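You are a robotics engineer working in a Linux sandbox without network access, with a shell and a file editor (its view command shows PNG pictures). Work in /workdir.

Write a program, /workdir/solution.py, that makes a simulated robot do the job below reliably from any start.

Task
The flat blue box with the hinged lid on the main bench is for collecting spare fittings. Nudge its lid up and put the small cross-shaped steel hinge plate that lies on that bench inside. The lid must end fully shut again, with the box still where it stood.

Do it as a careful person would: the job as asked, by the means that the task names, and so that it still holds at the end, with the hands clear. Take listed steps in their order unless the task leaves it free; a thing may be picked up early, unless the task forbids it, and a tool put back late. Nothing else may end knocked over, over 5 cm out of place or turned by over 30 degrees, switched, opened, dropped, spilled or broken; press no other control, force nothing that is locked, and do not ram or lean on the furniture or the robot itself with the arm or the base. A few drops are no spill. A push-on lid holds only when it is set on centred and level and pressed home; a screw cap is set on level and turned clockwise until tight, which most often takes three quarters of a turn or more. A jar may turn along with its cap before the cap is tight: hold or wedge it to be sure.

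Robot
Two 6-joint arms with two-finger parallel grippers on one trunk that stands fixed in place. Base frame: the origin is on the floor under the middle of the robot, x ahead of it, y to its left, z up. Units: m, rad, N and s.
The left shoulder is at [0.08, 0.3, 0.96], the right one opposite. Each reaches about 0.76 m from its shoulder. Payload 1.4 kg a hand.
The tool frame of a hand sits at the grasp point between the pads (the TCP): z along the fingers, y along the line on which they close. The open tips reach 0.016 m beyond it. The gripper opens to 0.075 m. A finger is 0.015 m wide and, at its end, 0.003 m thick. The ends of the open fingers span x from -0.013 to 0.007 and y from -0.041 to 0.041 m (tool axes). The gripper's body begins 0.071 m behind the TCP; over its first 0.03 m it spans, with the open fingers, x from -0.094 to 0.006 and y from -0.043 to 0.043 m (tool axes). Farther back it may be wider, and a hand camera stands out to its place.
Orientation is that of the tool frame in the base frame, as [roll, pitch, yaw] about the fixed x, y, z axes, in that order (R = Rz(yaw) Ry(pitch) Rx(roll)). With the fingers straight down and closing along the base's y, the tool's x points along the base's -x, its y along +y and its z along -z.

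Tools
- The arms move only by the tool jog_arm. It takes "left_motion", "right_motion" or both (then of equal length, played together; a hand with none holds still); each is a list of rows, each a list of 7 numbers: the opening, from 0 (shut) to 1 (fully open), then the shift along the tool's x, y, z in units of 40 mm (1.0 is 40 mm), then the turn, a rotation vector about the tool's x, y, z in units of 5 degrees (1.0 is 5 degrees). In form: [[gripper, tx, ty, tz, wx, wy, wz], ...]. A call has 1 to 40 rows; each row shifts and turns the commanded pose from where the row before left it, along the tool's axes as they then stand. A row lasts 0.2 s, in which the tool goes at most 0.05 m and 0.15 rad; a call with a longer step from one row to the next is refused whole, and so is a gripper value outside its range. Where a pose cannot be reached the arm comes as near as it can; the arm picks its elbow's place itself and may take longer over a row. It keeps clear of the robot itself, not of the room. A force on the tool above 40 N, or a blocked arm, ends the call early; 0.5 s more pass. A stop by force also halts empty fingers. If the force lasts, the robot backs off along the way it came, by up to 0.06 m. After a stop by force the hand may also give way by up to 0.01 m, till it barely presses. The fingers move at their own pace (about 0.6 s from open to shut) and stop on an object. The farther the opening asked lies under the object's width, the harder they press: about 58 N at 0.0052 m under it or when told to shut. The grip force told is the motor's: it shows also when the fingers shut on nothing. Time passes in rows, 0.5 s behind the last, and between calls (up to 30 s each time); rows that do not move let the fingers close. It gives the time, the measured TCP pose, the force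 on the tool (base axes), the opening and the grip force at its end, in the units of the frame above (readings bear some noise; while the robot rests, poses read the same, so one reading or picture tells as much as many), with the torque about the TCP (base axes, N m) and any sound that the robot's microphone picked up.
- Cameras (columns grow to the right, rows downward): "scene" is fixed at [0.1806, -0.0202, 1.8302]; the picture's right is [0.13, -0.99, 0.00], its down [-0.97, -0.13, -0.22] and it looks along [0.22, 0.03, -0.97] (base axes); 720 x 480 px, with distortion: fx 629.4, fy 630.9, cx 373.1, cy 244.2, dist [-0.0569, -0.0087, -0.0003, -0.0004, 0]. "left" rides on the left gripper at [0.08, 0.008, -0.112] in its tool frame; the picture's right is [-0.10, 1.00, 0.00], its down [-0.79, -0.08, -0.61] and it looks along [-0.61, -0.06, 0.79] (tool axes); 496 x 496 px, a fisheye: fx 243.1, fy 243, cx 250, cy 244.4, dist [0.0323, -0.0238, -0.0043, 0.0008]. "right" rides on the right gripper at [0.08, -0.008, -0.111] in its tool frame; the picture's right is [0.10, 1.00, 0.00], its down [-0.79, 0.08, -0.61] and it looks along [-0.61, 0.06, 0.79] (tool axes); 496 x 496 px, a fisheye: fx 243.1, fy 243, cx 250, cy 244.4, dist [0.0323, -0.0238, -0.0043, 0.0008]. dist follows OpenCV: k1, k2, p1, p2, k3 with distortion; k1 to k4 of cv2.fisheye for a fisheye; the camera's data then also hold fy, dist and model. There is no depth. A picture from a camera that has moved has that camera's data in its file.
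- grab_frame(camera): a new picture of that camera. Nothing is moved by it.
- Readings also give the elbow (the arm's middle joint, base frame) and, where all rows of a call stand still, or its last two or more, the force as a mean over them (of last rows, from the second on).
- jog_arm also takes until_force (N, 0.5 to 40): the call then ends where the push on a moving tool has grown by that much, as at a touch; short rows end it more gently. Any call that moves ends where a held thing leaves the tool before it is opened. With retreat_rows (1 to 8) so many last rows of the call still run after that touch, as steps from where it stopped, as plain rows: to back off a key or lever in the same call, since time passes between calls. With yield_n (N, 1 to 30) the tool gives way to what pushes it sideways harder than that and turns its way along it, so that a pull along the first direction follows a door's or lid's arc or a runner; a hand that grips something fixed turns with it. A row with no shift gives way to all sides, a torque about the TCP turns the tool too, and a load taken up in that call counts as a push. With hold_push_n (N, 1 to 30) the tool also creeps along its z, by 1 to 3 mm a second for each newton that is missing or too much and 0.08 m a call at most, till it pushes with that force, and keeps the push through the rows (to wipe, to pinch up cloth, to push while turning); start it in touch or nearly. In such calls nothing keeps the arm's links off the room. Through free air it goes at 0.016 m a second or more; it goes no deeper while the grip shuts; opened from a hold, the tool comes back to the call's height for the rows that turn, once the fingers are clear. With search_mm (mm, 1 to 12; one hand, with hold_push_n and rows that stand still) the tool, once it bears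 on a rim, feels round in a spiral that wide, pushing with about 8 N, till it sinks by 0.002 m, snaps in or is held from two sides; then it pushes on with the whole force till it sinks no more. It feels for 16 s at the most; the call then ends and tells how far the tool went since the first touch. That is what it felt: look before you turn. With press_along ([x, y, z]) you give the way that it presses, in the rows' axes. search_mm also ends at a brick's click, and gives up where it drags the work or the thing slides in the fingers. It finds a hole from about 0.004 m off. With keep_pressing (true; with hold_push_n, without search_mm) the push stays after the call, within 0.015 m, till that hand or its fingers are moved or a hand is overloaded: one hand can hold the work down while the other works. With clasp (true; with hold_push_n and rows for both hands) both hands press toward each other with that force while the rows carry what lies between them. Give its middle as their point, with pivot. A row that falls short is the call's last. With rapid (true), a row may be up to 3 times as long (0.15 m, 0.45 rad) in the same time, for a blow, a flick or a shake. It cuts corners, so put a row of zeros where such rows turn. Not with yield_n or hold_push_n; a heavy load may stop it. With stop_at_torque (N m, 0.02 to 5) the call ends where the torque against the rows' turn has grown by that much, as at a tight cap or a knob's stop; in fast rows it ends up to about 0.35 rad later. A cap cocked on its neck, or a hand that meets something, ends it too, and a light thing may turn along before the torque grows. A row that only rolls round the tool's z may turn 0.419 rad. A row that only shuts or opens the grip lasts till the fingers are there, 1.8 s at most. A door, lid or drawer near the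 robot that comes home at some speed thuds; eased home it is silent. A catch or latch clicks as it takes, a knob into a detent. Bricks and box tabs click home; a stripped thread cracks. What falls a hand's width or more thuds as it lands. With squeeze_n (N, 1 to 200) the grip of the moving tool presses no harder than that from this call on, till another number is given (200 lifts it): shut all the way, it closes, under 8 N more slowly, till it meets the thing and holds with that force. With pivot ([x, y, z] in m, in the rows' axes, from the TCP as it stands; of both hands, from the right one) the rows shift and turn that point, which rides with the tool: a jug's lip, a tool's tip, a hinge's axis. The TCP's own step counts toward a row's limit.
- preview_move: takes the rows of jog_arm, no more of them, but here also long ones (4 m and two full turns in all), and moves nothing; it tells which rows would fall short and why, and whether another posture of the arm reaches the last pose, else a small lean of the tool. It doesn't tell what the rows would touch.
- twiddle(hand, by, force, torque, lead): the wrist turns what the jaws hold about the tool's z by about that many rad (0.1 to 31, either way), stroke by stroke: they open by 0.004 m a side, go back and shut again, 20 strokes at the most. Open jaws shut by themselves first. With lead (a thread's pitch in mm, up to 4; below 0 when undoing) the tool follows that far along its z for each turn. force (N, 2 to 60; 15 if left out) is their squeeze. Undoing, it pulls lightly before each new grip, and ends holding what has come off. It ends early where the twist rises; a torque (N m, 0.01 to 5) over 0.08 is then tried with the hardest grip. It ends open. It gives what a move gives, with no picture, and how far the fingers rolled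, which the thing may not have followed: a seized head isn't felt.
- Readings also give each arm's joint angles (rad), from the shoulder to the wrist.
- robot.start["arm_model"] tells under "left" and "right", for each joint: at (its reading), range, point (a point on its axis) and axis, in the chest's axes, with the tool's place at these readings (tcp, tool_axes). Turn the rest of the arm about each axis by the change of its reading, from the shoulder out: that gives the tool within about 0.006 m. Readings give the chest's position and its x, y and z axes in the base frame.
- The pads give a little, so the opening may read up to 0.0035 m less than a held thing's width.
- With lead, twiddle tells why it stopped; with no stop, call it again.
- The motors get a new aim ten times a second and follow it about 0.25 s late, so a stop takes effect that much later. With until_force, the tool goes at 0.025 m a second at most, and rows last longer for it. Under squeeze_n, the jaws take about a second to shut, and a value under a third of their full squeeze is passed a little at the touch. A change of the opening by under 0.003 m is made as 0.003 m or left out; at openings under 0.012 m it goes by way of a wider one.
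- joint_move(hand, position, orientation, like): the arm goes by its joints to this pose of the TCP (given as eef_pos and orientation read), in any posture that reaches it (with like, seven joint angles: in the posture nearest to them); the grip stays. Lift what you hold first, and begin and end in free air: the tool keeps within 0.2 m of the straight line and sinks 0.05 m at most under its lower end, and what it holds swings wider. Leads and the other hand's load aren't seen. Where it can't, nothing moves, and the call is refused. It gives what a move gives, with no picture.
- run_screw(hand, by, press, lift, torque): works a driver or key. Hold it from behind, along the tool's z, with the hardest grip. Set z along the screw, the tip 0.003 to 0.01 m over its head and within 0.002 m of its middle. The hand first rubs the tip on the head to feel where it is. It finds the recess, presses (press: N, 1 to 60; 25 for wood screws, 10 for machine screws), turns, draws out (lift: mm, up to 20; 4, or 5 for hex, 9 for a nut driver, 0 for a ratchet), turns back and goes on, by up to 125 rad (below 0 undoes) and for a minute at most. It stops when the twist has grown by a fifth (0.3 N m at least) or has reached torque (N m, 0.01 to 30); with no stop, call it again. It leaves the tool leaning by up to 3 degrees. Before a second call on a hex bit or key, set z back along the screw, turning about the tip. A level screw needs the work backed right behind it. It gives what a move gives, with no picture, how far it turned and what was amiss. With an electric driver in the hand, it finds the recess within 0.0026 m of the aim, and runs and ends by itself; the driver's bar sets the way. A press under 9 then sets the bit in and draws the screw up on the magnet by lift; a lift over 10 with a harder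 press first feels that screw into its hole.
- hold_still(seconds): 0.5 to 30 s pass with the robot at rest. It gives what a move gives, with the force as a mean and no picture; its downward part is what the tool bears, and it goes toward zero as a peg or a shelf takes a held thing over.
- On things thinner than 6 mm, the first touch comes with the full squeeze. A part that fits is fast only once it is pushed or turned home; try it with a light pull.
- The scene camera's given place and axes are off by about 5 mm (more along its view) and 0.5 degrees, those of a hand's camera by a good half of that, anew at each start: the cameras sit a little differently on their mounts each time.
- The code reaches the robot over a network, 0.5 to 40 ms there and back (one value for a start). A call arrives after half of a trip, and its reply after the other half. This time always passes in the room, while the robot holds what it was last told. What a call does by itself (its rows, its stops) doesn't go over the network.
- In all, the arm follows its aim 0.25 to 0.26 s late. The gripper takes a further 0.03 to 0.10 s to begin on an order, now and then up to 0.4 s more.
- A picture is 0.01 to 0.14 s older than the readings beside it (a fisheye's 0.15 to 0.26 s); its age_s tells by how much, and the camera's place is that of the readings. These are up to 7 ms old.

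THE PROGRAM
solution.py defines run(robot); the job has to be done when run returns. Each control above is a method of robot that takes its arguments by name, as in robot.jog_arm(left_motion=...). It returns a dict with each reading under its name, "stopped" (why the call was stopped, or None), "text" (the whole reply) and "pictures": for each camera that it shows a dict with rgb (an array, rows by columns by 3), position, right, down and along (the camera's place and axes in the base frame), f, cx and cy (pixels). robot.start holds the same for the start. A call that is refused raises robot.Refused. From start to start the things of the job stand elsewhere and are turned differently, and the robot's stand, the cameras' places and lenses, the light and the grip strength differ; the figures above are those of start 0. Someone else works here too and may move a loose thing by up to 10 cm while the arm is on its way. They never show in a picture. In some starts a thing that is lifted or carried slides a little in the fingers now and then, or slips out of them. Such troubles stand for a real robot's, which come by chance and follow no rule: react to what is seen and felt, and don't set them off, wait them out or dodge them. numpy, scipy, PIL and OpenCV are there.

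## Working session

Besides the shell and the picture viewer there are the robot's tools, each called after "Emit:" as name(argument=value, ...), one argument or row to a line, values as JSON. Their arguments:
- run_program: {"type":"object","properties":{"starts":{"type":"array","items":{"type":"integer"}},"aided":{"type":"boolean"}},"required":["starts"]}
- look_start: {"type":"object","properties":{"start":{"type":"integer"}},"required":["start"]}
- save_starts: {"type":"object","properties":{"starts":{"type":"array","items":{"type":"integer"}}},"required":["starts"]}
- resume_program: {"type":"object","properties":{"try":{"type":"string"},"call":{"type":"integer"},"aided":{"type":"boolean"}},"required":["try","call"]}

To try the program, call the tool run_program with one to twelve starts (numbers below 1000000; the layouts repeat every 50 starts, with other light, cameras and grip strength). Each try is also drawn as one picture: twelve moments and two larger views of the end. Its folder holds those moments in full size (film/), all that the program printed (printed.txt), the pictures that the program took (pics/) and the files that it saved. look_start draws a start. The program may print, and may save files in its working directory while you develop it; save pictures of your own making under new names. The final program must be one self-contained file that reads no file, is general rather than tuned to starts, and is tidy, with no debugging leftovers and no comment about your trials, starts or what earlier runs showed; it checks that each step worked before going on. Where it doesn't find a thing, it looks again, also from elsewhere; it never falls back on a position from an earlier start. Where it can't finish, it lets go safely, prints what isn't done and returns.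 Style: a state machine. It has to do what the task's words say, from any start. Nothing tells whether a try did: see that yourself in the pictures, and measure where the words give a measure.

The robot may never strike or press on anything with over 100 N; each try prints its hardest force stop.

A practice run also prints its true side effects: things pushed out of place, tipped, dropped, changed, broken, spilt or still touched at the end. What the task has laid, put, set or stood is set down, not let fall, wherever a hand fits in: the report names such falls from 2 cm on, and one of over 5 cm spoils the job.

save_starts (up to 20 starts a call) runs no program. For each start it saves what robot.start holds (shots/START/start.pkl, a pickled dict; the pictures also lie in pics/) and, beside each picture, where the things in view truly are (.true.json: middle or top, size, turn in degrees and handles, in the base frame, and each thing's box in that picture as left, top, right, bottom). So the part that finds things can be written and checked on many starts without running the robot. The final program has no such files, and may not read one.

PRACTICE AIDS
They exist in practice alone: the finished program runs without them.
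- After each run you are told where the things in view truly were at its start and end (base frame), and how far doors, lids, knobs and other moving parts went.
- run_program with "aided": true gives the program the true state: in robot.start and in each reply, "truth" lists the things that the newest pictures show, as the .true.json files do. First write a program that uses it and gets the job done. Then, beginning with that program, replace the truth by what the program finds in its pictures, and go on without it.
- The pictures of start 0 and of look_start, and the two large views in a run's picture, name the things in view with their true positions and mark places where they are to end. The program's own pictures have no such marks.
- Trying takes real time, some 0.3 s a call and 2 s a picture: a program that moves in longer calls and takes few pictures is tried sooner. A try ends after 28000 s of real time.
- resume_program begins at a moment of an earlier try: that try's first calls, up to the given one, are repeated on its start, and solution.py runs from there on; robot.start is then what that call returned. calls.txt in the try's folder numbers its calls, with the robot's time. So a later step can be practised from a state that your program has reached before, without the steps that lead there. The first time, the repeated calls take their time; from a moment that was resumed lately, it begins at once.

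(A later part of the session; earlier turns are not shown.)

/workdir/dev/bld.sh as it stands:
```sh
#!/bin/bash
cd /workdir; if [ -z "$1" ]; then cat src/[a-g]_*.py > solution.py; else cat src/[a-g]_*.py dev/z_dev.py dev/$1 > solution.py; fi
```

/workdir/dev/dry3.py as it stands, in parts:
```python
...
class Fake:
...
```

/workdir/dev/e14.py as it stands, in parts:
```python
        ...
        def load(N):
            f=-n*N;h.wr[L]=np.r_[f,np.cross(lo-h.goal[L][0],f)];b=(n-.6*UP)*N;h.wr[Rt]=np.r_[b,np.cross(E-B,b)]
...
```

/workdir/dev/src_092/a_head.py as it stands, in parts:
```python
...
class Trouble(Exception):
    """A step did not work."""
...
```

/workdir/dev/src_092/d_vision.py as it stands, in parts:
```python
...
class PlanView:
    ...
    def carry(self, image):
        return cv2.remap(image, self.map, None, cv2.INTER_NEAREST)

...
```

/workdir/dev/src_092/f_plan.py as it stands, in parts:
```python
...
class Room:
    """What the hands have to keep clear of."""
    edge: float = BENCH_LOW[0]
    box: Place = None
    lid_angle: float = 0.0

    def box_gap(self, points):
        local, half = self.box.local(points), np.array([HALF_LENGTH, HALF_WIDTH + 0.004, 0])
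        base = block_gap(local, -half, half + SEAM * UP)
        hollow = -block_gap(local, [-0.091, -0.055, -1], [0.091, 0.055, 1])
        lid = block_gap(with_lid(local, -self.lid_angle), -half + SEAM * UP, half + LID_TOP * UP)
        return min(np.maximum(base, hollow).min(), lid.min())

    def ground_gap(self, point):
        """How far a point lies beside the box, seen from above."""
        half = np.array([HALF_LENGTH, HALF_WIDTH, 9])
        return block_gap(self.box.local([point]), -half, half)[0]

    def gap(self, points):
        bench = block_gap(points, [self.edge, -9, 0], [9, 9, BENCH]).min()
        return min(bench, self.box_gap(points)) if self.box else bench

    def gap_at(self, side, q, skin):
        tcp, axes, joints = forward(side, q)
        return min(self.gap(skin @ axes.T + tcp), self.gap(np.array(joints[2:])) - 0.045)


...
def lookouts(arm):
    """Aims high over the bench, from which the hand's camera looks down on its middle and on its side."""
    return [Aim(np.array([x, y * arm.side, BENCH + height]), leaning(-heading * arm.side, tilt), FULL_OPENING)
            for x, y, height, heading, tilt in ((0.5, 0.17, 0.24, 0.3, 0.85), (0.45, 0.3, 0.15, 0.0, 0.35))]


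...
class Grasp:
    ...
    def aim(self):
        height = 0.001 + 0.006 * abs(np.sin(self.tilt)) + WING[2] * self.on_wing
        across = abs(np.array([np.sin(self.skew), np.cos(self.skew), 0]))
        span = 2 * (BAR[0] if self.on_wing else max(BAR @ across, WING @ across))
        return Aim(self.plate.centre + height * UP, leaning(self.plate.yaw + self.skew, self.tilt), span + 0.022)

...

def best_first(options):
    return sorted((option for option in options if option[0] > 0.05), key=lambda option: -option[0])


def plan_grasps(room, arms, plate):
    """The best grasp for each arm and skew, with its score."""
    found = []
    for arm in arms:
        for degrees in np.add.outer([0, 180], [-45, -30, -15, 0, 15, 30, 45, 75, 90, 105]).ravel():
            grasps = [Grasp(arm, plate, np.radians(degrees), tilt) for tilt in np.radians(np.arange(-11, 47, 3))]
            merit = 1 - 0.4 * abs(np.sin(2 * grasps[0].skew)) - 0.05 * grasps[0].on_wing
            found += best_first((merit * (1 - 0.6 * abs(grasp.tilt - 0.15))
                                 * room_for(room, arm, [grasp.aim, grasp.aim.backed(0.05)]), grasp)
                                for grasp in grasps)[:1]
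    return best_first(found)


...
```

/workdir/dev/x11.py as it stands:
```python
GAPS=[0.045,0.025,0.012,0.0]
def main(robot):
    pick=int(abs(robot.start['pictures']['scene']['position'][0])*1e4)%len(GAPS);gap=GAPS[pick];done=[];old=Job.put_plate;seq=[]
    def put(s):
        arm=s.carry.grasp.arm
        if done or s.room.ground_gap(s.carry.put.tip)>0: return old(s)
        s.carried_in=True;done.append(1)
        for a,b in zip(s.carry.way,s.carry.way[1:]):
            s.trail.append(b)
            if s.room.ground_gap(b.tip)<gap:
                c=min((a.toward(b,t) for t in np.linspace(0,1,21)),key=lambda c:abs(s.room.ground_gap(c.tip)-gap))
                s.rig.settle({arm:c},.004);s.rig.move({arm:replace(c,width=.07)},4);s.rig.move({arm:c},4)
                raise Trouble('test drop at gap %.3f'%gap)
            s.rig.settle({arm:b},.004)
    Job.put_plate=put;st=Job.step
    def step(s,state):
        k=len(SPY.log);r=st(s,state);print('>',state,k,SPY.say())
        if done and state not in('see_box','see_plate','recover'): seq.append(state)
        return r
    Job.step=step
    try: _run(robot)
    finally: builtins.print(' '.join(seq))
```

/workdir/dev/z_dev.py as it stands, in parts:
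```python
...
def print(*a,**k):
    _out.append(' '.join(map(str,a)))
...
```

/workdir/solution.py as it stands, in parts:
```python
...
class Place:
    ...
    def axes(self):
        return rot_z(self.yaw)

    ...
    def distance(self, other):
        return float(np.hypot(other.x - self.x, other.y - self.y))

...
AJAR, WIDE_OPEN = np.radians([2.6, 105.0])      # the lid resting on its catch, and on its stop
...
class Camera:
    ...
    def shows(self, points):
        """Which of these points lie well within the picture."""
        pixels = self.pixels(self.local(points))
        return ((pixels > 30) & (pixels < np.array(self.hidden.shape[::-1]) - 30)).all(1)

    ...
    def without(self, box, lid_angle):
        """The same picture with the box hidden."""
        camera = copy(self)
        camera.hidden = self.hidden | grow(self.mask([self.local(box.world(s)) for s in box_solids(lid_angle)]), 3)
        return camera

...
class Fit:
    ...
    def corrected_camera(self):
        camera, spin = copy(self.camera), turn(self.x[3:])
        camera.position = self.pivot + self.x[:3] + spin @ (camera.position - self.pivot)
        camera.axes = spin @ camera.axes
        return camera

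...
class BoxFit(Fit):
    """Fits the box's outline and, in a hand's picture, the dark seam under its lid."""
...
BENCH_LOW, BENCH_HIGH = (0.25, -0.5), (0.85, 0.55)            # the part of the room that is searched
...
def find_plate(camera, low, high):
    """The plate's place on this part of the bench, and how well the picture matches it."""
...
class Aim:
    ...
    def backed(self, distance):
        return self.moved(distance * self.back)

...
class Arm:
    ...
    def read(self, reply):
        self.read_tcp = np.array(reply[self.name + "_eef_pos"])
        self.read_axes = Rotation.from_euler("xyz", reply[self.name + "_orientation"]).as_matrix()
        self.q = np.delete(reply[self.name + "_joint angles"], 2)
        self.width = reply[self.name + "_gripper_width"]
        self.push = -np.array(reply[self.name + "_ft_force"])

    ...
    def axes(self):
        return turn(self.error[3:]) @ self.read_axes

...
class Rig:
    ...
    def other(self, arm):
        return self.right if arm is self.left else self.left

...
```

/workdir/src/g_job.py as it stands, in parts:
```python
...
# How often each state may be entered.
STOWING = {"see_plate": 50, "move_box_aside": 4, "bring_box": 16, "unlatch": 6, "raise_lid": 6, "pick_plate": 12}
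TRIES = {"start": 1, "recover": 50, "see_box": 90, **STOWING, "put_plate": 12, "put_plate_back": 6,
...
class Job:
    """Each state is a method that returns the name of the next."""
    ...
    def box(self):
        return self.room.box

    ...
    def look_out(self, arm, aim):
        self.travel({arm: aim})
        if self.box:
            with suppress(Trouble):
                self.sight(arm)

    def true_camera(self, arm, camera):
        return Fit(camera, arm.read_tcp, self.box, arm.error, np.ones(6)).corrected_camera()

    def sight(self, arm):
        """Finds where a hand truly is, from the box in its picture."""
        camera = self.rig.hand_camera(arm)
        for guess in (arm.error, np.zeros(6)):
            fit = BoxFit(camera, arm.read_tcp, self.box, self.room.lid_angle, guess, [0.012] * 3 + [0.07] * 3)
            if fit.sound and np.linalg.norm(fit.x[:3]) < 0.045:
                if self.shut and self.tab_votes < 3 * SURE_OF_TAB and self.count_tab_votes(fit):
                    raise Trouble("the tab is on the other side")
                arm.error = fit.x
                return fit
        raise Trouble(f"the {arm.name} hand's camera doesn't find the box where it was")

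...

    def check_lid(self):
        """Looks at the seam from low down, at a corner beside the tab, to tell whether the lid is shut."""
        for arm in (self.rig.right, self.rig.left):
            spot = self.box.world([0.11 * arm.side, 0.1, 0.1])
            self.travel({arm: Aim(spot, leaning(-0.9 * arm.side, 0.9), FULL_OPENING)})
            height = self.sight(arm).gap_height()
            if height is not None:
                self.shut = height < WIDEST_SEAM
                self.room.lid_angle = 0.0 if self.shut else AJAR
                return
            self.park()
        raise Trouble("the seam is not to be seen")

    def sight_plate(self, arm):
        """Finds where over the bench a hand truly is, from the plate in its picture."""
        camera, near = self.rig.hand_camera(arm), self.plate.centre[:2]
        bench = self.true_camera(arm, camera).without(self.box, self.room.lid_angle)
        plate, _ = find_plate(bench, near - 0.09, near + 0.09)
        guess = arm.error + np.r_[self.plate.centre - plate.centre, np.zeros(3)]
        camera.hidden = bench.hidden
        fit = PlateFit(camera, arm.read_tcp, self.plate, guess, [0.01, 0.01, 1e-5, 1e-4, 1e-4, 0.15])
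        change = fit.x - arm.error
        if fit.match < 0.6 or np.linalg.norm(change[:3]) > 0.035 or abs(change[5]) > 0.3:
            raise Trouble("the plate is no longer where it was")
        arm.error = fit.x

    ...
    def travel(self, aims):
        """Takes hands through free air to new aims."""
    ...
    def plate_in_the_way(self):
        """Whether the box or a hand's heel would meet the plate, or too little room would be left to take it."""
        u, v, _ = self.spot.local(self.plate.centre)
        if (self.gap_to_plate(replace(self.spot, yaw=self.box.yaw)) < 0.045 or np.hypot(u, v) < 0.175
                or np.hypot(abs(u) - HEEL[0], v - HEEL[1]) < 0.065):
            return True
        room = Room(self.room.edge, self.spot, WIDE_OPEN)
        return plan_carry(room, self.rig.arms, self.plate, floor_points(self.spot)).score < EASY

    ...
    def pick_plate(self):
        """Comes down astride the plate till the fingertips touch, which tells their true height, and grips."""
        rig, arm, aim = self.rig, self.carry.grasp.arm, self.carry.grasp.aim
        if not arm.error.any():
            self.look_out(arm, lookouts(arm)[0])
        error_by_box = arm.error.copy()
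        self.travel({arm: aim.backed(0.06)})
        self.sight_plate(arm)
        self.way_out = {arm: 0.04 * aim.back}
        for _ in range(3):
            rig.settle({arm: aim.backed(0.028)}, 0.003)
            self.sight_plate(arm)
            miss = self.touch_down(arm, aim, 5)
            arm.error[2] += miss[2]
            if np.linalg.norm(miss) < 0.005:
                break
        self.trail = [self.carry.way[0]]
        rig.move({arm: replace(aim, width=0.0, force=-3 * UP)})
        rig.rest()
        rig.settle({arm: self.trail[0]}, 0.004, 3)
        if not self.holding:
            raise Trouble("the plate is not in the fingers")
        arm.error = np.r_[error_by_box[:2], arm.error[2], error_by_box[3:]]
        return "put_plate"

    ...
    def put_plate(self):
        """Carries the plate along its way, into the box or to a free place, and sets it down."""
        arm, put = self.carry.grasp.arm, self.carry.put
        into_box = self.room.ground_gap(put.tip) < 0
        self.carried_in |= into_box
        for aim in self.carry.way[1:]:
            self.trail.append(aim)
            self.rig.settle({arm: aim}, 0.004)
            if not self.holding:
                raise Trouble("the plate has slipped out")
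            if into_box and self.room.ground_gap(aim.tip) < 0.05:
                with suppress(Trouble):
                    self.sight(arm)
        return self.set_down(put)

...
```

```bash
cd /workdir; python - <<'E'
def sub(p,*pairs):
    s=open(p).read()
    for a,b in pairs:
        assert s.count(a)==1,(p,a,s.count(a));s=s.replace(a,b)
    open(p,'w').write(s)
sub('src/f_plan.py',
('''    """What the hands have to keep clear of."""
    edge: float = BENCH_LOW[0]
    box: Place = None
    lid_angle: float = 0.0
''','''    """What the hands have to keep clear of."""
    edge: float = BENCH_LOW[0]
    box: Place = None
    lid_angle: float = 0.0
    tried: tuple = ()       # the box's place and the hand's aim, for each grasp so far

    def promise(self, aim):
        """Less than 1 for a grasp at a place where others were tried, the more so if it is like them."""
        return np.prod([0.45 if aim.axes[:, 0] @ other.axes[:, 0] > 0.9 else 0.8 for box, other in self.tried
                        if box.distance(self.box) < 0.03 and np.linalg.norm(other.tip - aim.tip) < 0.015])
'''),
('''def best_first(options):
    return sorted((option for option in options if option[0] > 0.05), key=lambda option: -option[0])
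''','''def best_first(options, least=0.05):
    return sorted((option for option in options if option[0] > least), key=lambda option: -option[0])
'''),
('''    return best_first(found)
''','''    return best_first(((score * room.promise(grasp.aim), grasp) for score, grasp in found), least=0.0)
'''))
sub('src/g_job.py',
('"raise_lid": 6, "pick_plate": 12}','"raise_lid": 6, "pick_plate": 16}'),
('''    def sight(self, arm):
''','''    def fit_box(self, arm, camera, guess):
        return BoxFit(camera, arm.read_tcp, self.box, self.room.lid_angle, guess, [0.012] * 3 + [0.07] * 3)

    def sight(self, arm):
'''),
('''            fit = BoxFit(camera, arm.read_tcp, self.box, self.room.lid_angle, guess, [0.012] * 3 + [0.07] * 3)
''','''            fit = self.fit_box(arm, camera, guess)
'''),
('''        bench = self.true_camera(arm, camera).without(self.box, self.room.lid_angle)
        plate, _ = find_plate(bench, near - 0.09, near + 0.09)
        guess = arm.error + np.r_[self.plate.centre - plate.centre, np.zeros(3)]
        camera.hidden = bench.hidden
''','''        laid_over_box = self.fit_box(arm, camera, arm.error).corrected_camera()
        camera.hidden = laid_over_box.without(self.box, self.room.lid_angle).hidden
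        plate, _ = find_plate(self.true_camera(arm, camera), near - 0.09, near + 0.09)
        guess = arm.error + np.r_[self.plate.centre - plate.centre, np.zeros(3)]
'''),
('''    def check_lid(self):
''','''    def sight_if_near(self, arm, point):
        """A hand that is to work close to the box takes a new bearing from it, if it shows."""
        if self.room.ground_gap(point) < 0.05:
            with suppress(Trouble):
                self.sight(arm)

    def check_lid(self):
'''),
('''        room = Room(self.room.edge, self.spot, WIDE_OPEN)
''','''        room = replace(self.room, box=self.spot, lid_angle=WIDE_OPEN)
'''),
('''        if not arm.error.any():
            self.look_out(arm, lookouts(arm)[0])
        error_by_box = arm.error.copy()
        self.travel({arm: aim.backed(0.06)})
        self.sight_plate(arm)
''','''        self.room.tried += ((self.box, aim),)
        if not arm.error.any():
            self.look_out(arm, lookouts(arm)[0])
        self.travel({arm: aim.backed(0.06)})
        self.sight_if_near(arm, aim.tip)
        error_by_box = arm.error.copy()
        self.sight_plate(arm)
'''),
('''            if into_box and self.room.ground_gap(aim.tip) < 0.05:
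                with suppress(Trouble):
                    self.sight(arm)
''','''            if into_box:
                self.sight_if_near(arm, aim.tip)
'''))
E
dev/bld.sh; awk 'length>120' solution.py; cat dev/dry3.py | head -70; python - <<'E'
import pickle,numpy as np
for r,a,b in(('4007',508,515),('4033',365,372),('4036',283,289),('4016',319,325)):
    L=pickle.load(open('/workdir/runs/096_start%s/log.pkl'%r,'rb'));print(r)
    for i in range(a,b):
        n,k,o=L[i]
        if 'left_eef_pos' in o: print(i,n[:4],len(k.get('left_motion',[])),'z %.0f %.0f'%(o['left_eef_pos'][2]*1e3,o['right_eef_pos'][2]*1e3),o['left_ft_force'],o['right_ft_force'],'click'*('click' in o['text']))
E
```

```text
"""kinematic dry run with a perfect world: python dev/dry3.py LAYOUT..."""
import sys,pickle,json,os,time,glob
exec(''.join(open(f).read() for f in sorted(glob.glob('/workdir/src/[a-g]_*.py'))))
LAY=json.load(open('/workdir/dev/lay.json'))
class Fake:
    class Refused(Exception): pass
    def __init__(s,n):
        s.start=pickle.load(open(f'/workdir/shots/{n}/start.pkl','rb'));l=LAY[n];s.box=Place(*l['box']);s.plate=Place(*l['plate']);s.edge=l['edge'];s.lid=0.;s.inside=False
        s.o=dict(s.start);s.P={h:(np.array(s.o[h+'_eef_pos']),Rotation.from_euler('xyz',s.o[h+'_orientation']).as_matrix()) for h in SIDES};s.k=0;s.worst=9;s.gap=9;s.room=9;s.where=''
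    def jog_arm(s,**k):
        s.k+=1;o=dict(s.o);n=max(len(k.get(h+'_motion',[])) for h in SIDES);assert n<=40
        for i in range(n):
            for h,sd in SIDES.items():
                rows=k.get(h+'_motion')
                if not rows: continue
                assert len(rows)==n;r=rows[i];p,R=s.P[h]
                assert np.linalg.norm(r[1:4])*.04<=.0501 and np.linalg.norm(r[4:])*np.radians(5)<=.1501 and 0<=r[0]<=1,r
                s.P[h]=(p+R@np.array(r[1:4])*.04,R@turn(np.array(r[4:])*np.radians(5)));o[h+'_gripper_width']=max(r[0]*.075,.03 if s.job.trail and s.job.carry.grasp.arm.name==h else 0)
            if s.free:
                Q={h:inverse(sd,*s.P[h])[0] for h,sd in SIDES.items()}
                s.gap=min(s.gap,clearance(*[arm_balls(sd,Q[h],o[h+'_gripper_width']) for h,sd in SIDES.items()]))
                g=min(s.job.room.gap_at(sd,Q[h],hand_points(round(o[h+'_gripper_width'],3))) for h,sd in SIDES.items())
                if g<s.room: s.room,s.where=g,s.state
        for arm in s.job.rig.arms:
            h=arm.name;q=arm.joints(arm.aim);p,R,_=forward(arm.side,q)
            o[h+'_eef_pos']=list(p);o[h+'_orientation']=list(Rotation.from_matrix(R).as_euler('xyz'));o[h+'_joint angles']=list(np.insert(q,2,0))
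        o['time_s']+=.5+.2*n;o['stopped']=None;o['text']='I heard a click';s.o=o;return o
    def hold_still(s,**k): return s.o
    def joint_move(s,**k): return s.o
    def grab_frame(s,camera): return {'pictures':s.start['pictures'],'text':'','stopped':None}
class FF:
    def __init__(s): s.lid_angle=F.lid if F.lid>.1 else 0.;s.b=F.box
    def place(s): return s.b
    def tab_votes(s): return 20
    def gap_height(s): return .001 if F.lid==0 else .006
find_box=lambda *a,**k:FF();find_bench_edge=lambda *a:F.edge;find_plate=lambda *a:(F.plate,0 if F.inside else .9);plate_in_box=lambda *a:float(F.inside)
def sight(j,arm): arm.error=arm.error+1e-9;return FF()
Job.sight=sight;Job.sight_plate=lambda *a:None;Rig.scene_camera=lambda r:CAM;Rig.hand_camera=lambda *a:CAM
def wrapf(name,before=None,aft=None):
    old=getattr(Job,name)
    def new(j,*a,**k):
        before and before(j);r=old(j,*a,**k);aft and aft(j,*a);return r
    setattr(Job,name,new)
wrapf('travel',lambda j:setattr(F,'free',True),lambda j,*a:setattr(F,'free',False))
wrapf('slide',None,lambda j,*a:setattr(F,'box',j.box))
for n,v in(('unlatch',AJAR),('raise_lid',WIDE_OPEN),('lower_lid',AJAR)): wrapf(n,None,lambda j,v=v:setattr(F,'lid',v))
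wrapf('press_lid',lambda j:setattr(F,'lid',0.))
def sd(j,aim): F.plate=Place(*aim.tip[:2],F.plate.yaw+.3);F.inside=j.room.ground_gap(aim.tip)<0
wrapf('set_down',None,sd)
def pert(F,n):
    if not os.environ.get('PERT'): return
    g=np.random.default_rng(n+100*int(os.environ['PERT']))
    while 1:
        a,r=g.uniform(0,6.283),g.uniform(.05,.1);p=Place(F.plate.x+r*np.cos(a),F.plate.y+r*np.sin(a),g.uniform(-3,3))
        if F.edge+.04<p.x<min(F.edge+.27,.67) and Room(box=F.box).ground_gap(p.centre)>.045: F.plate=p;print('  plate (%.0f %.0f)'%(p.x*1e3,p.y*1e3),end=' ');return
for n in (range(int(sys.argv[1][1:]),50,2) if sys.argv[1][0]=='p' else map(int,sys.argv[1:])):
    F=Fake(n);CAM=Camera(F.start['pictures']['scene']);F.free=False;Rig.rest=lambda r:None;j=F.job=Job(F);pert(F,n);st='start';t=time.time();S=[]
    while st:
        F.state=st;st=j.step(st)
        if st and st[:3]!='see': S.append(dict(move_box_aside='A',bring_box='b',return_box='r',pick_plate='P',put_plate='p',unlatch='U',raise_lid='R',lower_lid='L',press_lid='S').get(st,st))
    print(n,''.join(S),j.left_undone(),'calls',F.k,'t %.0f armgap %.3f room %.3f %s cpu %.1f'%(F.o['time_s'],F.gap,F.room,F.where,time.time()-t),flush=True)
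4007
509 jog_ 3 z 987 998 [4.4, -2.1, 4.4] [-4.9, -1.9, 0.5] 
510 jog_ 1 z 983 979 [-3.9, 2.6, -1.5] [1.1, 1.0, 1.9] 
511 jog_ 3 z 976 969 [-4.3, 3.1, 4.7] [3.0, 0.7, 9.2] 
512 jog_ 3 z 975 969 [1.7, -0.7, 10.0] [1.5, 0.6, 9.4] 
513 jog_ 3 z 973 968 [4.1, -2.8, 3.8] [2.4, 0.5, 1.4] click
514 jog_ 3 z 973 967 [-6.0, 3.4, -1.1] [-6.3, -2.8, -1.8] 
4033
366 jog_ 3 z 1001 1005 [-3.7, 1.3, -0.1] [-4.7, -0.6, -0.2] 
367 jog_ 1 z 987 987 [-9.5, 4.9, -4.3] [-0.2, 0.5, 1.5] 
368 jog_ 3 z 979 976 [5.1, -1.6, 9.3] [0.9, 0.4, 9.0] 
369 jog_ 3 z 978 975 [1.8, -0.6, 10.1] [-7.1, -2.7, 7.1] 
370 jog_ 3 z 978 975 [1.3, -0.4, 1.7] [0.6, 1.1, 0.2] click
371 jog_ 3 z 977 975 [-2.4, 1.3, -0.9] [3.0, 0.3, 1.9] 
4036
284 jog_ 3 z 999 985 [3.2, -1.2, 2.3] [4.7, 2.5, 2.1] 
285 jog_ 1 z 992 985 [1.1, -0.5, 0.9] [3.1, 1.4, 1.4] 
286 jog_ 3 z 978 976 [5.1, -1.7, 8.2] [2.8, 1.4, 6.8] 
287 jog_ 3 z 974 972 [0.4, 0.8, 7.7] [-3.3, -1.6, 5.4] click
288 jog_ 3 z 976 974 [7.0, -2.6, 4.6] [2.6, 1.3, 2.2] 
4016
321 jog_ 4 z 1003 997 [-2.5, 1.1, -0.8] [-1.7, -0.7, 0.5] 
322 jog_ 1 z 992 985 [3.2, 0.0, 2.1] [-2.9, -1.4, -0.7] 
323 jog_ 3 z 976 973 [2.5, -0.8, 7.3] [5.1, 2.0, 8.5] click
324 jog_ 3 z 977 974 [4.4, -1.7, 4.8] [0.1, -0.6, 4.9] 
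```

```bash
cd /workdir; python - <<'E'
s=open('dev/dry3.py').read()
s=s.replace("for n in (range(int(sys.argv","""FAIL=int(os.environ.get('FAIL',0))
def sp(j,arm):
    if F.fails<FAIL and (j.lid_up or F.fails):
        F.fails+=1;g=j.carry.grasp;print('[%s %.0f %.2f]'%(arm.name[0],np.degrees(g.skew),j.carry.score),end=' ');j.trail=[];raise Trouble('x')
Job.sight_plate=sp;Fake.fails=0
import builtins
def print(*a,**k):
    if not str(a[0]).endswith(': x'): builtins.print(*a,**k)
for n in (range(int(sys.argv""")
open('dev/dry4.py','w').write(s)
E
(python dev/dry4.py 3 8; FAIL=3 python dev/dry4.py 7 33 ) & FAIL=9 python dev/dry4.py 7 16 33; FAIL=99 python dev/dry4.py 10;  wait
```

```text
3 PpbbbURPpLSrrr [] calls 171 t 281 armgap 0.048 room 0.022 see_box cpu 12.6
8 PpbbbURPpLSrrr [] calls 177 t 290 armgap 0.045 room 0.025 unlatch cpu 11.4
[l 90 0.51] [l 165 0.24] [l 135 0.32] [l 90 0.23] [l 165 0.13] [l 135 0.09] [l 90 0.79] [l 165 0.46] [l 90 0.79] 7 bbURPrecoverPrecoverPrecoverPrecoverPrecoverPrecoverLAPrecoverPrecoverAPrecoverPpbRPpLSrr [] calls 251 t 433 armgap 0.052 room 0.029 press_lid cpu 25.8
[l 90 0.51] [l 165 0.24] [l 135 0.32] 7 bbURPrecoverPrecoverPrecoverPpPpLSrr [] calls 163 t 270 armgap 0.052 room 0.029 press_lid cpu 9.8
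[l 0 0.44] [l 30 0.40] [l -30 0.31] 33 bURPrecoverPrecoverPrecoverPpPpLSr [] calls 149 t 254 armgap 0.043 room 0.010 see_box cpu 8.8
[l 270 0.58] [l 0 0.37] [l -30 0.39] [l 225 0.25] [l 270 0.20] [l 0 0.15] [l 180 0.11] [l 270 0.87] [l 0 0.66] 16 PpbbURPrecoverPrecoverPrecoverPrecoverPrecoverPrecoverPrecoverLAPrecoverPrecoverPpPpAPpPpbRPpLSrr [] calls 333 t 553 armgap 0.051 room 0.029 press_lid cpu 37.5
[l 0 0.44] [l 30 0.40] [l -30 0.31] [l 0 0.22] [l 30 0.12] [l -30 0.09] [l 0 0.77] [l 30 0.40] [l -30 0.31] 33 bURPrecoverPrecoverPrecoverPrecoverPrecoverPrecoverLAPrecoverPrecoverPrecoverPpbRPpLSr [] calls 227 t 399 armgap 0.043 room 0.010 see_box cpu 22.4
[l 90 0.38] [l 15 0.27] [l 45 0.32] [l 90 0.23] [l 15 0.12] [l 45 0.09] [l 90 0.79] [l 15 0.42] [l 90 0.79] [l 15 0.42] [l 45 0.32] [l 90 0.23] [l 45 0.32] [l 90 0.23] [l 135 0.17] [l 15 0.10] 10 bbbURPrecoverPrecoverPrecoverPrecoverPrecoverPrecoverLAPrecoverPrecoverAPrecoverPrecoverPrecoverPrecoverAPrecoverPrecoverPrecoverPrecoverAPSSrrr ['the plate is not in the box'] calls 229 t 478 armgap 0.014 room 0.009 see_box cpu 56.3
```

```bash
cd /workdir; python - <<'E'
def sub(p,*pairs):
    s=open(p).read()
    for a,b in pairs:
        assert s.count(a)==1,(p,a,s.count(a));s=s.replace(a,b)
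    open(p,'w').write(s)
sub('src/f_plan.py',("# the box's place and the hand's aim, for each grasp so far","# the box's place and the hand's aim, for each grasp since the plate was last held"))
sub('src/g_job.py',('''            raise Trouble("the plate is not in the fingers")
''','''            raise Trouble("the plate is not in the fingers")
        self.room.tried = ()
'''))
E
FAIL=9 python dev/dry4.py 16; dev/bld.sh; awk 'length>120' solution.py; dev/bld.sh x11.py
```

```text
[l 270 0.58] [l 0 0.37] [l -30 0.39] [l 225 0.25] [l 270 0.20] [l 0 0.15] [l 180 0.11] [l 270 0.87] [l 0 0.66] 16 PpbbURPrecoverPrecoverPrecoverPrecoverPrecoverPrecoverPrecoverLAPrecoverPrecoverPpbRPpLSrr [] calls 262 t 460 armgap 0.051 room 0.029 press_lid cpu 31.8
```

Emit:
run_program(
  starts=[4033,4016,4009,4024,4039,4045],
  aided=true,
)

```text
start 4033: the program ran to its end; ended at 398 s after 322 calls; force stops 0; side effects: none; picture: runs/097_start4033/film.png
truly, at the start (base frame, m): hinge plate middle [0.601, 0.394, 0.884], turned 1.0 degrees; lunch box top [0.638, -0.001, 0.884], turned -100.0 degrees; round knob middle [0.635, -0.212, 0.892], turned 90.0 degrees; freshly glued block middle [0.51, 0.64, 0.905], turned -88.0 degrees; vice handle middle [0.395, 0.85, 0.875], turned to -0.0 degrees (shut 0.0, open 1440.0); freshly glued block middle [0.57, 0.64, 0.905], turned -90.0 degrees; vice jaw middle [0.491, 0.85, 0.959], slid to -0.0 (shut 0.0, open 0.024); lunch box middle [0.638, -0.001, 0.901], turned -100.0 degrees; lunch box lid middle [0.635, -0.001, 0.947], turned to -0.0 degrees (shut 0.0, open 105.0); filled trim board middle [0.8, -0.4, 0.889], turned -88.0 degrees; dark pine sample middle [0.675, 0.59, 0.89], turned -87.0 degrees
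truly, at the end (base frame, m): freshly glued block middle [0.51, 0.64, 0.905], turned -88.0 degrees; freshly glued block middle [0.57, 0.64, 0.905], turned -90.0 degrees; freshly filled sample board middle [0.55, -0.78, 0.889], turned -93.0 degrees; dark pine sample middle [0.675, 0.59, 0.89], turned -87.0 degrees; vice handle middle [0.395, 0.85, 0.875], turned to -0.0 degrees (shut 0.0, open 1440.0); vice jaw middle [0.491, 0.85, 0.959], slid to -0.0 (shut 0.0, open 0.024)
truly, parts that move: vice handle turns from 0 (shut) to 1440 (open) degrees: -0 at the start, -0 to -0 on the way, -0 at the end; vice jaw slides from 0 (shut) to 24 (open) mm: -0 at the start, -0 to -0 on the way, -0 at the end; lunch box lid turns from 0 (shut) to 105 (open) degrees: -0 at the start, -0 to 105 on the way, -0 at the end; right runner screw slides from 0 (shut) to 14 (open) mm: 14 at the start, 14 to 14 on the way, 14 at the end; middle runner screw slides from 0 (shut) to 14 (open) mm: 0 at the start, 0 to 0 on the way, 0 at the end; left runner screw slides from 0 (shut) to 14 (open) mm: 0 at the start, 0 to 0 on the way, 0 at the end; cordless drill chuck turns from 0 (shut) to 360 (open) degrees: 0 at the start, 0 to 0 on the way, 0 at the end; moisture meter switch turns from -25 (shut) to 25 (open) degrees: -25 at the start, -25 to -25 on the way, -25 at the end
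put_plate pick_plate put_plate lower_lid press_lid return_box return_box
pick_plate: the plate is no longer where it was / put_plate: test drop at gap 0.045 / Done: the plate is in the box, which is shut and stands where it stood / end #322 t398  cpu 25

start 4016: the program ran to its end; ended at 665 s after 557 calls; force stops 0; side effects: hinge plate tipped; picture: runs/097_start4016/film.png
truly, at the start (base frame, m): hinge plate middle [0.485, 0.206, 0.884], turned 51.0 degrees; round knob middle [0.635, -0.328, 0.892], turned 90.0 degrees; lunch box middle [0.559, -0.052, 0.901], turned -27.0 degrees; lunch box lid middle [0.558, -0.054, 0.947], turned to -0.0 degrees (shut 0.0, open 105.0); freshly glued block middle [0.51, 0.64, 0.905], turned -88.0 degrees; freshly glued block middle [0.57, 0.64, 0.905], turned -90.0 degrees; dark pine sample middle [0.675, 0.59, 0.89], turned -87.0 degrees; filled trim board middle [0.8, -0.4, 0.889], turned -88.0 degrees; middle runner screw middle [0.84, 0.3, 0.91], slid to 0.0 (shut 0.0, open 0.014); pale pine sample middle [0.75, 0.58, 0.89], turned -90.0 degrees
truly, at the end (base frame, m): freshly glued block middle [0.51, 0.64, 0.905], turned -88.0 degrees; round knob middle [0.635, -0.328, 0.892], turned 90.0 degrees; dark pine sample middle [0.675, 0.59, 0.89], turned -87.0 degrees; freshly filled sample board middle [0.55, -0.78, 0.889], turned -93.0 degrees
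truly, parts that move: lunch box lid turns from 0 (shut) to 105 (open) degrees: -0 at the start, -0 to 105 on the way, -0 at the end; middle runner screw slides from 0 (shut) to 14 (open) mm: 0 at the start, 0 to 0 on the way, 0 at the end; right runner screw slides from 0 (shut) to 14 (open) mm: 14 at the start, 14 to 14 on the way, 14 at the end; left runner screw slides from 0 (shut) to 14 (open) mm: 0 at the start, 0 to 0 on the way, 0 at the end; vice handle turns from 0 (shut) to 1440 (open) degrees: -0 at the start, -0 to -0 on the way, -0 at the end; vice jaw slides from 0 (shut) to 24 (open) mm: -0 at the start, -0 to -0 on the way, -0 at the end; glue gun switch turns from -25 (shut) to 25 (open) degrees: -25 at the start, -25 to -25 on the way, -25 at the end; glue gun trigger slides from 0 (shut) to 9 (open) mm: -0 at the start, -0 to -0 on the way, -0 at the end
put_plate pick_plate put_plate pick_plate pick_plate pick_plate put_plate pick_plate pick_plate put_plate lower_lid press_lid return_box return_box return_box
pick_plate: the plate is no longer where it was / put_plate: test drop at gap 0.000 / pick_plate: the plate is not in the fingers / pick_plate: the plate is not in the fingers / pick_plate: the plate is not in the fingers / Done: the plate is in the box, which is shut and stands where it stood / end #557 t665  cpu 49

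start 4009: the program ran to its end; ended at 961 s after 755 calls; force stops 0; side effects: hinge plate tipped; picture: runs/097_start4009/film.png
truly, at the start (base frame, m): hinge plate middle [0.594, 0.16, 0.884], turned 85.0 degrees; round knob middle [0.635, -0.26, 0.892], turned 90.0 degrees; lunch box middle [0.61, -0.032, 0.901], turned 90.0 degrees; lunch box lid middle [0.613, -0.032, 0.947], turned to -0.0 degrees (shut 0.0, open 105.0); freshly glued block middle [0.51, 0.64, 0.905], turned -88.0 degrees; freshly glued block middle [0.57, 0.64, 0.905], turned -90.0 degrees; dark pine sample middle [0.675, 0.59, 0.89], turned -87.0 degrees; filled trim board middle [0.8, -0.4, 0.889], turned -88.0 degrees; middle runner screw middle [0.84, 0.3, 0.91], slid to 0.0 (shut 0.0, open 0.014); pale pine sample middle [0.75, 0.58, 0.89], turned -90.0 degrees
truly, at the end (base frame, m): lunch box top [0.612, -0.034, 0.884], turned 90.0 degrees; freshly glued block middle [0.51, 0.64, 0.905], turned -88.0 degrees; freshly glued block middle [0.57, 0.64, 0.905], turned -90.0 degrees; vice handle middle [0.395, 0.85, 0.875], turned to -0.0 degrees (shut 0.0, open 1440.0); vice jaw middle [0.491, 0.85, 0.959], slid to -0.0 (shut 0.0, open 0.024); dark pine sample middle [0.675, 0.59, 0.89], turned -87.0 degrees; round knob middle [0.635, -0.26, 0.892], turned 90.0 degrees; freshly filled sample board middle [0.55, -0.78, 0.889], turned -93.0 degrees
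truly, parts that move: lunch box lid turns from 0 (shut) to 105 (open) degrees: -0 at the start, -0 to 105 on the way, -0 at the end; middle runner screw slides from 0 (shut) to 14 (open) mm: 0 at the start, 0 to 0 on the way, 0 at the end; right runner screw slides from 0 (shut) to 14 (open) mm: 14 at the start, 14 to 14 on the way, 14 at the end; left runner screw slides from 0 (shut) to 14 (open) mm: 0 at the start, 0 to 0 on the way, 0 at the end; vice handle turns from 0 (shut) to 1440 (open) degrees: -0 at the start, -0 to -0 on the way, -0 at the end; vice jaw slides from 0 (shut) to 24 (open) mm: -0 at the start, -0 to -0 on the way, -0 at the end; cordless drill chuck turns from 0 (shut) to 360 (open) degrees: 0 at the start, 0 to 0 on the way, 0 at the end; cordless screwdriver chuck turns from 0 (shut) to 360 (open) degrees: -0 at the start, -0 to -0 on the way, -0 at the end
put_plate pick_plate pick_plate pick_plate lower_lid move_box_aside pick_plate put_plate bring_box raise_lid unlatch raise_lid pick_plate put_plate lower_lid press_lid return_box return_box return_box return_box return_box
put_plate: test drop at gap 0.012 / pick_plate: the plate is not in the fingers / pick_plate: the plate is not in the fingers / pick_plate: the plate is not in the fingers / raise_lid: the lid is still on its catch / Done: the plate is in the box, which is shut and stands where it stood / end #755 t961  cpu 63

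start 4024: the program ran to its end; ended at 371 s after 299 calls; force stops 1, the hardest at 40 N; side effects: none; picture: runs/097_start4024/film.png
truly, at the start (base frame, m): hinge plate middle [0.466, 0.292, 0.884], turned -120.0 degrees; lunch box middle [0.445, -0.125, 0.901], turned -89.0 degrees; lunch box lid middle [0.442, -0.125, 0.947], turned to -0.0 degrees (shut 0.0, open 105.0); round knob middle [0.585, -0.286, 0.892], turned 90.0 degrees; freshly glued block middle [0.46, 0.64, 0.905], turned -88.0 degrees; freshly glued block middle [0.52, 0.64, 0.905], turned -90.0 degrees; dark pine sample middle [0.625, 0.59, 0.89], turned -87.0 degrees
truly, at the end (base frame, m): freshly glued block middle [0.46, 0.64, 0.905], turned -88.0 degrees; freshly glued block middle [0.52, 0.64, 0.905], turned -90.0 degrees; round knob middle [0.585, -0.286, 0.892], turned 90.0 degrees; lunch box lid middle [0.445, -0.128, 0.947], turned to -0.0 degrees (shut 0.0, open 105.0); dark pine sample middle [0.625, 0.59, 0.89], turned -87.0 degrees; lunch box middle [0.447, -0.128, 0.902], turned -90.0 degrees; freshly filled sample board middle [0.5, -0.78, 0.889], turned -93.0 degrees; pale pine sample middle [0.7, 0.58, 0.89], turned -90.0 degrees
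truly, parts that move: lunch box lid turns from 0 (shut) to 105 (open) degrees: -0 at the start, -0 to 105 on the way, -0 at the end; right runner screw slides from 0 (shut) to 14 (open) mm: 14 at the start, 14 to 14 on the way, 14 at the end; middle runner screw slides from 0 (shut) to 14 (open) mm: 0 at the start, 0 to 0 on the way, 0 at the end; left runner screw slides from 0 (shut) to 14 (open) mm: 0 at the start, 0 to 0 on the way, 0 at the end; vice handle turns from 0 (shut) to 1440 (open) degrees: -0 at the start, -0 to -0 on the way, -0 at the end; vice jaw slides from 0 (shut) to 24 (open) mm: -0 at the start, -0 to -0 on the way, -0 at the end; cordless drill chuck turns from 0 (shut) to 360 (open) degrees: 0 at the start, 0 to 0 on the way, 0 at the end; glue gun switch turns from -25 (shut) to 25 (open) degrees: -25 at the start, -25 to -25 on the way, -25 at the end
put_plate pick_plate put_plate lower_lid press_lid return_box
put_plate: test drop at gap 0.025 / !! 267 stopped in row 3 (right hand): the force on the tool passed its / Done: the plate is in the box, which is shut and stands where it stood / end #299 t371 true (447 -128 -270.6) lid -0.0 tilt 0 cpu 27

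start 4039: the program ran to its end; ended at 419 s after 345 calls; force stops 0; side effects: none; picture: runs/097_start4039/film.png
truly, at the start (base frame, m): hinge plate middle [0.551, 0.277, 0.884], turned 3.0 degrees; lunch box top [0.574, -0.138, 0.884], turned -115.0 degrees; lunch box middle [0.574, -0.138, 0.901], turned -115.0 degrees; round knob middle [0.635, -0.325, 0.892], turned 90.0 degrees; lunch box lid middle [0.572, -0.137, 0.947], turned to -0.0 degrees (shut 0.0, open 105.0); freshly glued block middle [0.51, 0.59, 0.905], turned -88.0 degrees; freshly glued block middle [0.57, 0.59, 0.905], turned -90.0 degrees; dark pine sample middle [0.675, 0.54, 0.89], turned -87.0 degrees; pale pine sample middle [0.75, 0.53, 0.89], turned -90.0 degrees; filled trim board middle [0.8, -0.45, 0.889], turned -88.0 degrees; middle runner screw middle [0.84, 0.25, 0.91], slid to 0.0 (shut 0.0, open 0.014); left runner screw middle [0.84, 0.36, 0.91], slid to 0.0 (shut 0.0, open 0.014)
truly, at the end (base frame, m): freshly glued block middle [0.51, 0.59, 0.905], turned -88.0 degrees; freshly glued block middle [0.57, 0.59, 0.905], turned -90.0 degrees; vice handle middle [0.395, 0.8, 0.875], turned to -0.0 degrees (shut 0.0, open 1440.0); round knob middle [0.635, -0.325, 0.892], turned 90.0 degrees; vice jaw middle [0.491, 0.8, 0.959], slid to -0.0 (shut 0.0, open 0.024); dark pine sample middle [0.675, 0.54, 0.89], turned -87.0 degrees; lunch box lid middle [0.573, -0.135, 0.947], turned to -0.0 degrees (shut 0.0, open 105.0)
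truly, parts that move: lunch box lid turns from 0 (shut) to 105 (open) degrees: -0 at the start, -0 to 105 on the way, -0 at the end; middle runner screw slides from 0 (shut) to 14 (open) mm: 0 at the start, 0 to 0 on the way, 0 at the end; left runner screw slides from 0 (shut) to 14 (open) mm: 0 at the start, 0 to 0 on the way, 0 at the end; right runner screw slides from 0 (shut) to 14 (open) mm: 14 at the start, 14 to 14 on the way, 14 at the end; vice handle turns from 0 (shut) to 1440 (open) degrees: -0 at the start, -0 to -0 on the way, -0 at the end; vice jaw slides from 0 (shut) to 24 (open) mm: -0 at the start, -0 to -0 on the way, -0 at the end
put_plate pick_plate put_plate lower_lid press_lid return_box return_box return_box
put_plate: test drop at gap 0.025 / Done: the plate is in the box, which is shut and stands where it stood / end #345 t419  cpu 27

start 4045: the program ran to its end; ended at 578 s after 457 calls; force stops 0; side effects: none; picture: runs/097_start4045/film.png
truly, at the start (base frame, m): hinge plate middle [0.474, -0.08, 0.884], turned -53.0 degrees; lunch box top [0.508, -0.207, 0.884], turned -175.0 degrees; round knob middle [0.453, -0.45, 0.892], turned 90.0 degrees; lunch box middle [0.508, -0.207, 0.901], turned -175.0 degrees; lunch box lid middle [0.508, -0.204, 0.947], turned to -0.0 degrees (shut 0.0, open 105.0); freshly glued block middle [0.41, 0.59, 0.905], turned -88.0 degrees; freshly glued block middle [0.47, 0.59, 0.905], turned -90.0 degrees; dark pine sample middle [0.575, 0.54, 0.89], turned -87.0 degrees; pale pine sample middle [0.65, 0.53, 0.89], turned -90.0 degrees; filled trim board middle [0.7, -0.45, 0.889], turned -88.0 degrees; middle runner screw middle [0.74, 0.25, 0.91], slid to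 0.0 (shut 0.0, open 0.014); left runner screw middle [0.74, 0.36, 0.91], slid to 0.0 (shut 0.0, open 0.014)
truly, at the end (base frame, m): round knob middle [0.453, -0.45, 0.892], turned 90.0 degrees; freshly glued block middle [0.47, 0.59, 0.905], turned -90.0 degrees; dark pine sample middle [0.575, 0.54, 0.89], turned -87.0 degrees; lunch box lid middle [0.51, -0.204, 0.947], turned to -0.0 degrees (shut 0.0, open 105.0); lunch box middle [0.51, -0.206, 0.901], turned -173.0 degrees; pale pine sample middle [0.65, 0.53, 0.89], turned -90.0 degrees; freshly filled sample board middle [0.45, -0.83, 0.889], turned -93.0 degrees; filled trim board middle [0.7, -0.45, 0.889], turned -88.0 degrees; mitred return piece middle [0.67, -0.65, 0.889], turned -90.0 degrees
truly, parts that move: lunch box lid turns from 0 (shut) to 105 (open) degrees: -0 at the start, -0 to 105 on the way, -0 at the end; middle runner screw slides from 0 (shut) to 14 (open) mm: 0 at the start, 0 to 0 on the way, 0 at the end; left runner screw slides from 0 (shut) to 14 (open) mm: 0 at the start, 0 to 0 on the way, 0 at the end; right runner screw slides from 0 (shut) to 14 (open) mm: 14 at the start, 14 to 14 on the way, 14 at the end; moisture meter switch turns from -25 (shut) to 25 (open) degrees: -25 at the start, -25 to -25 on the way, -25 at the end; glue gun switch turns from -25 (shut) to 25 (open) degrees: -25 at the start, -25 to -25 on the way, -25 at the end; glue gun trigger slides from 0 (shut) to 9 (open) mm: -0 at the start, -0 to -0 on the way, -0 at the end; cordless drill chuck turns from 0 (shut) to 360 (open) degrees: 0 at the start, 0 to 0 on the way, 0 at the end
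put_plate pick_plate put_plate lower_lid press_lid return_box return_box return_box return_box
put_plate: test drop at gap 0.025 / !! 449 stopped in row 1 (left hand): the arm was blocked (hand on some / Done: the plate is in the box, which is shut and stands where it stood / end #457 t578 true (510 -206 6.3) lid -0.0 tilt 0 cpu 39
```

```bash
cd /workdir; for s in 4016 4009; do echo "== $s"; grep -v '^> \(see_box\|see_plate\|recover\)' runs/097_start$s/full.txt | cut -c1-130 | sed -n '/test drop/,/lower_lid/p' | head -16; done; echo == 4045; tail -14 runs/097_start4045/full.txt | cut -c1-260; python - <<'E'
import pickle,numpy as np
L=pickle.load(open('/workdir/runs/097_start4045/log.pkl','rb'))
for i in range(438,457):
    n,k,o=L[i]
    if 'left_eef_pos' in o: print(i,n[:5],len(k.get('left_motion',[])),len(k.get('right_motion',[])),np.round(o['left_eef_pos'],3),o['left_ft_force'],np.round(o['right_eef_pos'],3),o['right_ft_force'],np.round(o['left_joint angles'],2) if i in(447,448,449) else '')
print(L[449][2]['stopped'])
E
python dev/ver.py 097 2>&1 | tail -1; dev/bld.sh; python dev/ver.py 097
```

```text
== 4016
put_plate: test drop at gap 0.000
> put_plate 182 #190 t230 true (517 -5 -267.1) lid 105.0 tilt 0 plate [0.502, 0.123, 0.884] t180
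> pick_plate 195 #217 t264 true (517 -8 -266.6) lid 105.0 tilt 0 plate [0.503, 0.129, 0.938] t179
> put_plate 218 #234 t283 true (517 -8 -266.6) lid 105.0 tilt 0 plate [0.536, 0.245, 0.884] t180
pick_plate: the plate is not in the fingers
> pick_plate 237 #252 t306 true (517 -8 -266.6) lid 105.0 tilt 0 plate [0.534, 0.25, 0.884] t180
pick_plate: the plate is not in the fingers
> pick_plate 257 #290 t348 true (517 -8 -266.6) lid 105.0 tilt 0 plate [0.535, 0.258, 0.885] t178
> pick_plate 295 #326 t389 true (517 -8 -266.6) lid 105.0 tilt 0 plate [0.536, 0.255, 0.895] t178
> put_plate 327 #346 t408 true (517 -8 -266.6) lid 105.0 tilt 0 plate [0.538, 0.224, 0.885] t178
pick_plate: the plate is not in the fingers
> pick_plate 349 #375 t442 true (517 -8 -266.6) lid 105.0 tilt 0 plate [0.544, 0.23, 0.884] t180
> pick_plate 380 #410 t484 true (517 -8 -266.6) lid 105.0 tilt 0 plate [0.544, 0.227, 0.898] t180
> put_plate 411 #440 t512 true (517 -8 -266.6) lid 105.0 tilt 0 plate [0.495, 0.022, 0.888] t180
> lower_lid 443 #472 t548 true (518 -7 -267.1) lid 2.6 tilt 0 plate [0.495, 0.023, 0.888] t180
== 4009
put_plate: test drop at gap 0.012
> put_plate 240 #248 t313 true (522 13 -268.9) lid 105.0 tilt 0 plate [0.513, 0.146, 0.884] t180
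pick_plate: the plate is not in the fingers
> pick_plate 254 #276 t348 true (522 13 -268.9) lid 105.0 tilt 0 plate [0.522, 0.147, 0.884] t180
pick_plate: the plate is not in the fingers
> pick_plate 281 #303 t385 true (522 13 -268.9) lid 105.0 tilt 0 plate [0.517, 0.147, 0.884] t180
pick_plate: the plate is not in the fingers
> pick_plate 309 #331 t422 true (522 13 -268.9) lid 105.0 tilt 0 plate [0.526, 0.146, 0.885] t178
> lower_lid 336 #371 t468 true (522 13 -268.9) lid 105.0 tilt 0 plate [0.526, 0.146, 0.885] t178
== 4045
    358 heard: click
> press_lid 351 #364 t450 true (499 -18 87.7) lid -0.0 tilt 0
> see_box 365 #366 t456 
> return_box 367 #387 t479 true (491 -20 47.4) lid -0.0 tilt 0
> see_box 388 #389 t484 
> return_box 390 #407 t507 true (491 -17 2.9) lid -0.0 tilt 0
> see_box 408 #409 t513 
> return_box 410 #432 t540 true (509 -208 12.7) lid -0.0 tilt 0
> see_box 433 #434 t546 true (509 -208 12.7) lid -0.0 tilt 0
!! 449 stopped in row 1 (left hand): the arm was blocked (hand on something outside); the commanded pose is []
> return_box 435 #453 t570 true (510 -206 6.3) lid -0.0 tilt 0
> see_box 454 #457 t578 true (510 -206 6.3) lid -0.0 tilt 0
Done: the plate is in the box, which is shut and stands where it stood.
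end #457 t578 true (510 -206 6.3) lid -0.0 tilt 0 cpu 39
439 jog_a 3 3 [ 0.436 -0.176  0.99 ] [-5.6, 6.3, -2.9] [ 0.578 -0.228  1.   ] [1.2, -0.6, 2.0] 
440 jog_a 1 1 [ 0.437 -0.176  0.963] [4.1, -3.1, 1.5] [ 0.579 -0.23   0.987] [0.8, -0.4, 3.1] 
441 jog_a 1 0 [ 0.437 -0.176  0.965] [5.2, -5.9, 2.8] [ 0.579 -0.23   0.987] [0.6, -0.8, 1.5] 
442 jog_a 1 0 [ 0.438 -0.176  0.966] [-7.2, 6.3, -3.4] [ 0.579 -0.23   0.987] [0.3, -0.3, 1.3] 
443 jog_a 1 0 [ 0.439 -0.177  0.974] [0.9, -2.2, 0.1] [ 0.579 -0.23   0.986] [0.0, -0.2, 1.7] 
444 jog_a 1 0 [ 0.437 -0.176  0.972] [-4.3, 3.3, -0.4] [ 0.579 -0.23   0.986] [0.1, -0.8, 1.3] 
445 jog_a 5 5 [ 0.434 -0.174  0.958] [-8.2, 8.8, 7.1] [ 0.579 -0.231  0.976] [0.6, 0.4, 13.0] 
446 jog_a 2 2 [ 0.436 -0.172  0.957] [3.3, -4.6, 11.3] [ 0.578 -0.234  0.976] [-0.9, 1.7, 10.6] 
447 jog_a 1 1 [ 0.437 -0.171  0.957] [1.3, -4.9, 10.1] [ 0.578 -0.235  0.977] [2.9, 2.1, 11.9] [0.8  0.91 0.   0.75 0.94 1.48 1.59]
448 jog_a 1 1 [ 0.437 -0.17   0.956] [1.6, -7.5, 8.3] [ 0.578 -0.236  0.977] [4.6, 1.9, 10.4] [0.79 0.9  0.   0.8  0.9  1.46 1.57]
449 jog_a 1 1 [ 0.442 -0.169  0.962] [-0.7, -0.1, 1.1] [ 0.581 -0.236  0.982] [-0.3, 0.5, -0.2] [0.77 0.87 0.   0.84 0.85 1.42 1.58]
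450 jog_a 5 5 [ 0.439 -0.162  0.958] [-5.3, 7.7, 8.2] [ 0.577 -0.237  0.976] [-8.7, -1.6, 7.1] 
451 jog_a 3 3 [ 0.44  -0.162  0.959] [-5.6, 5.8, -0.8] [ 0.577 -0.237  0.979] [-0.9, -0.3, 3.3] 
452 jog_a 3 3 [ 0.431 -0.15   0.971] [1.7, -1.2, -2.0] [ 0.565 -0.241  1.003] [-7.1, 0.2, -3.5] 
453 jog_a 1 1 [ 0.433 -0.153  0.993] [2.5, -2.6, 1.1] [ 0.569 -0.242  1.008] [-8.4, 0.2, -4.8] 
454 jog_a 29 29 [0.315 0.471 1.03 ] [4.3, 1.3, 3.6] [ 0.297 -0.489  1.029] [2.2, -1.6, 1.5] 
455 joint 0 0 [0.307 0.466 1.009] [3.0, 0.0, 3.3] [ 0.297 -0.489  1.029] [2.6, -2.2, 1.1] 
456 joint 0 0 [0.307 0.466 1.009] [1.1, -0.5, 2.2] [ 0.296 -0.484  1.023] [4.2, -3.0, 2.3] 
stopped in row 1 (left hand): the arm was blocked (hand on something outside); the commanded pose is now the measured one
4045 shift 2.2 mm, turn 1.5 deg open view 352
4009 shift 3.2 mm, turn -0.7 deg open view 635
4016 shift 3.1 mm, turn -0.6 deg open view 481
4024 shift 4.2 mm, turn -1.2 deg open view 256
4033 shift 0.9 mm, turn -0.4 deg open view 259
4039 shift 2.5 mm, turn 2.4 deg open view 259
4045 shift 2.2 mm, turn 1.5 deg open view 352
```

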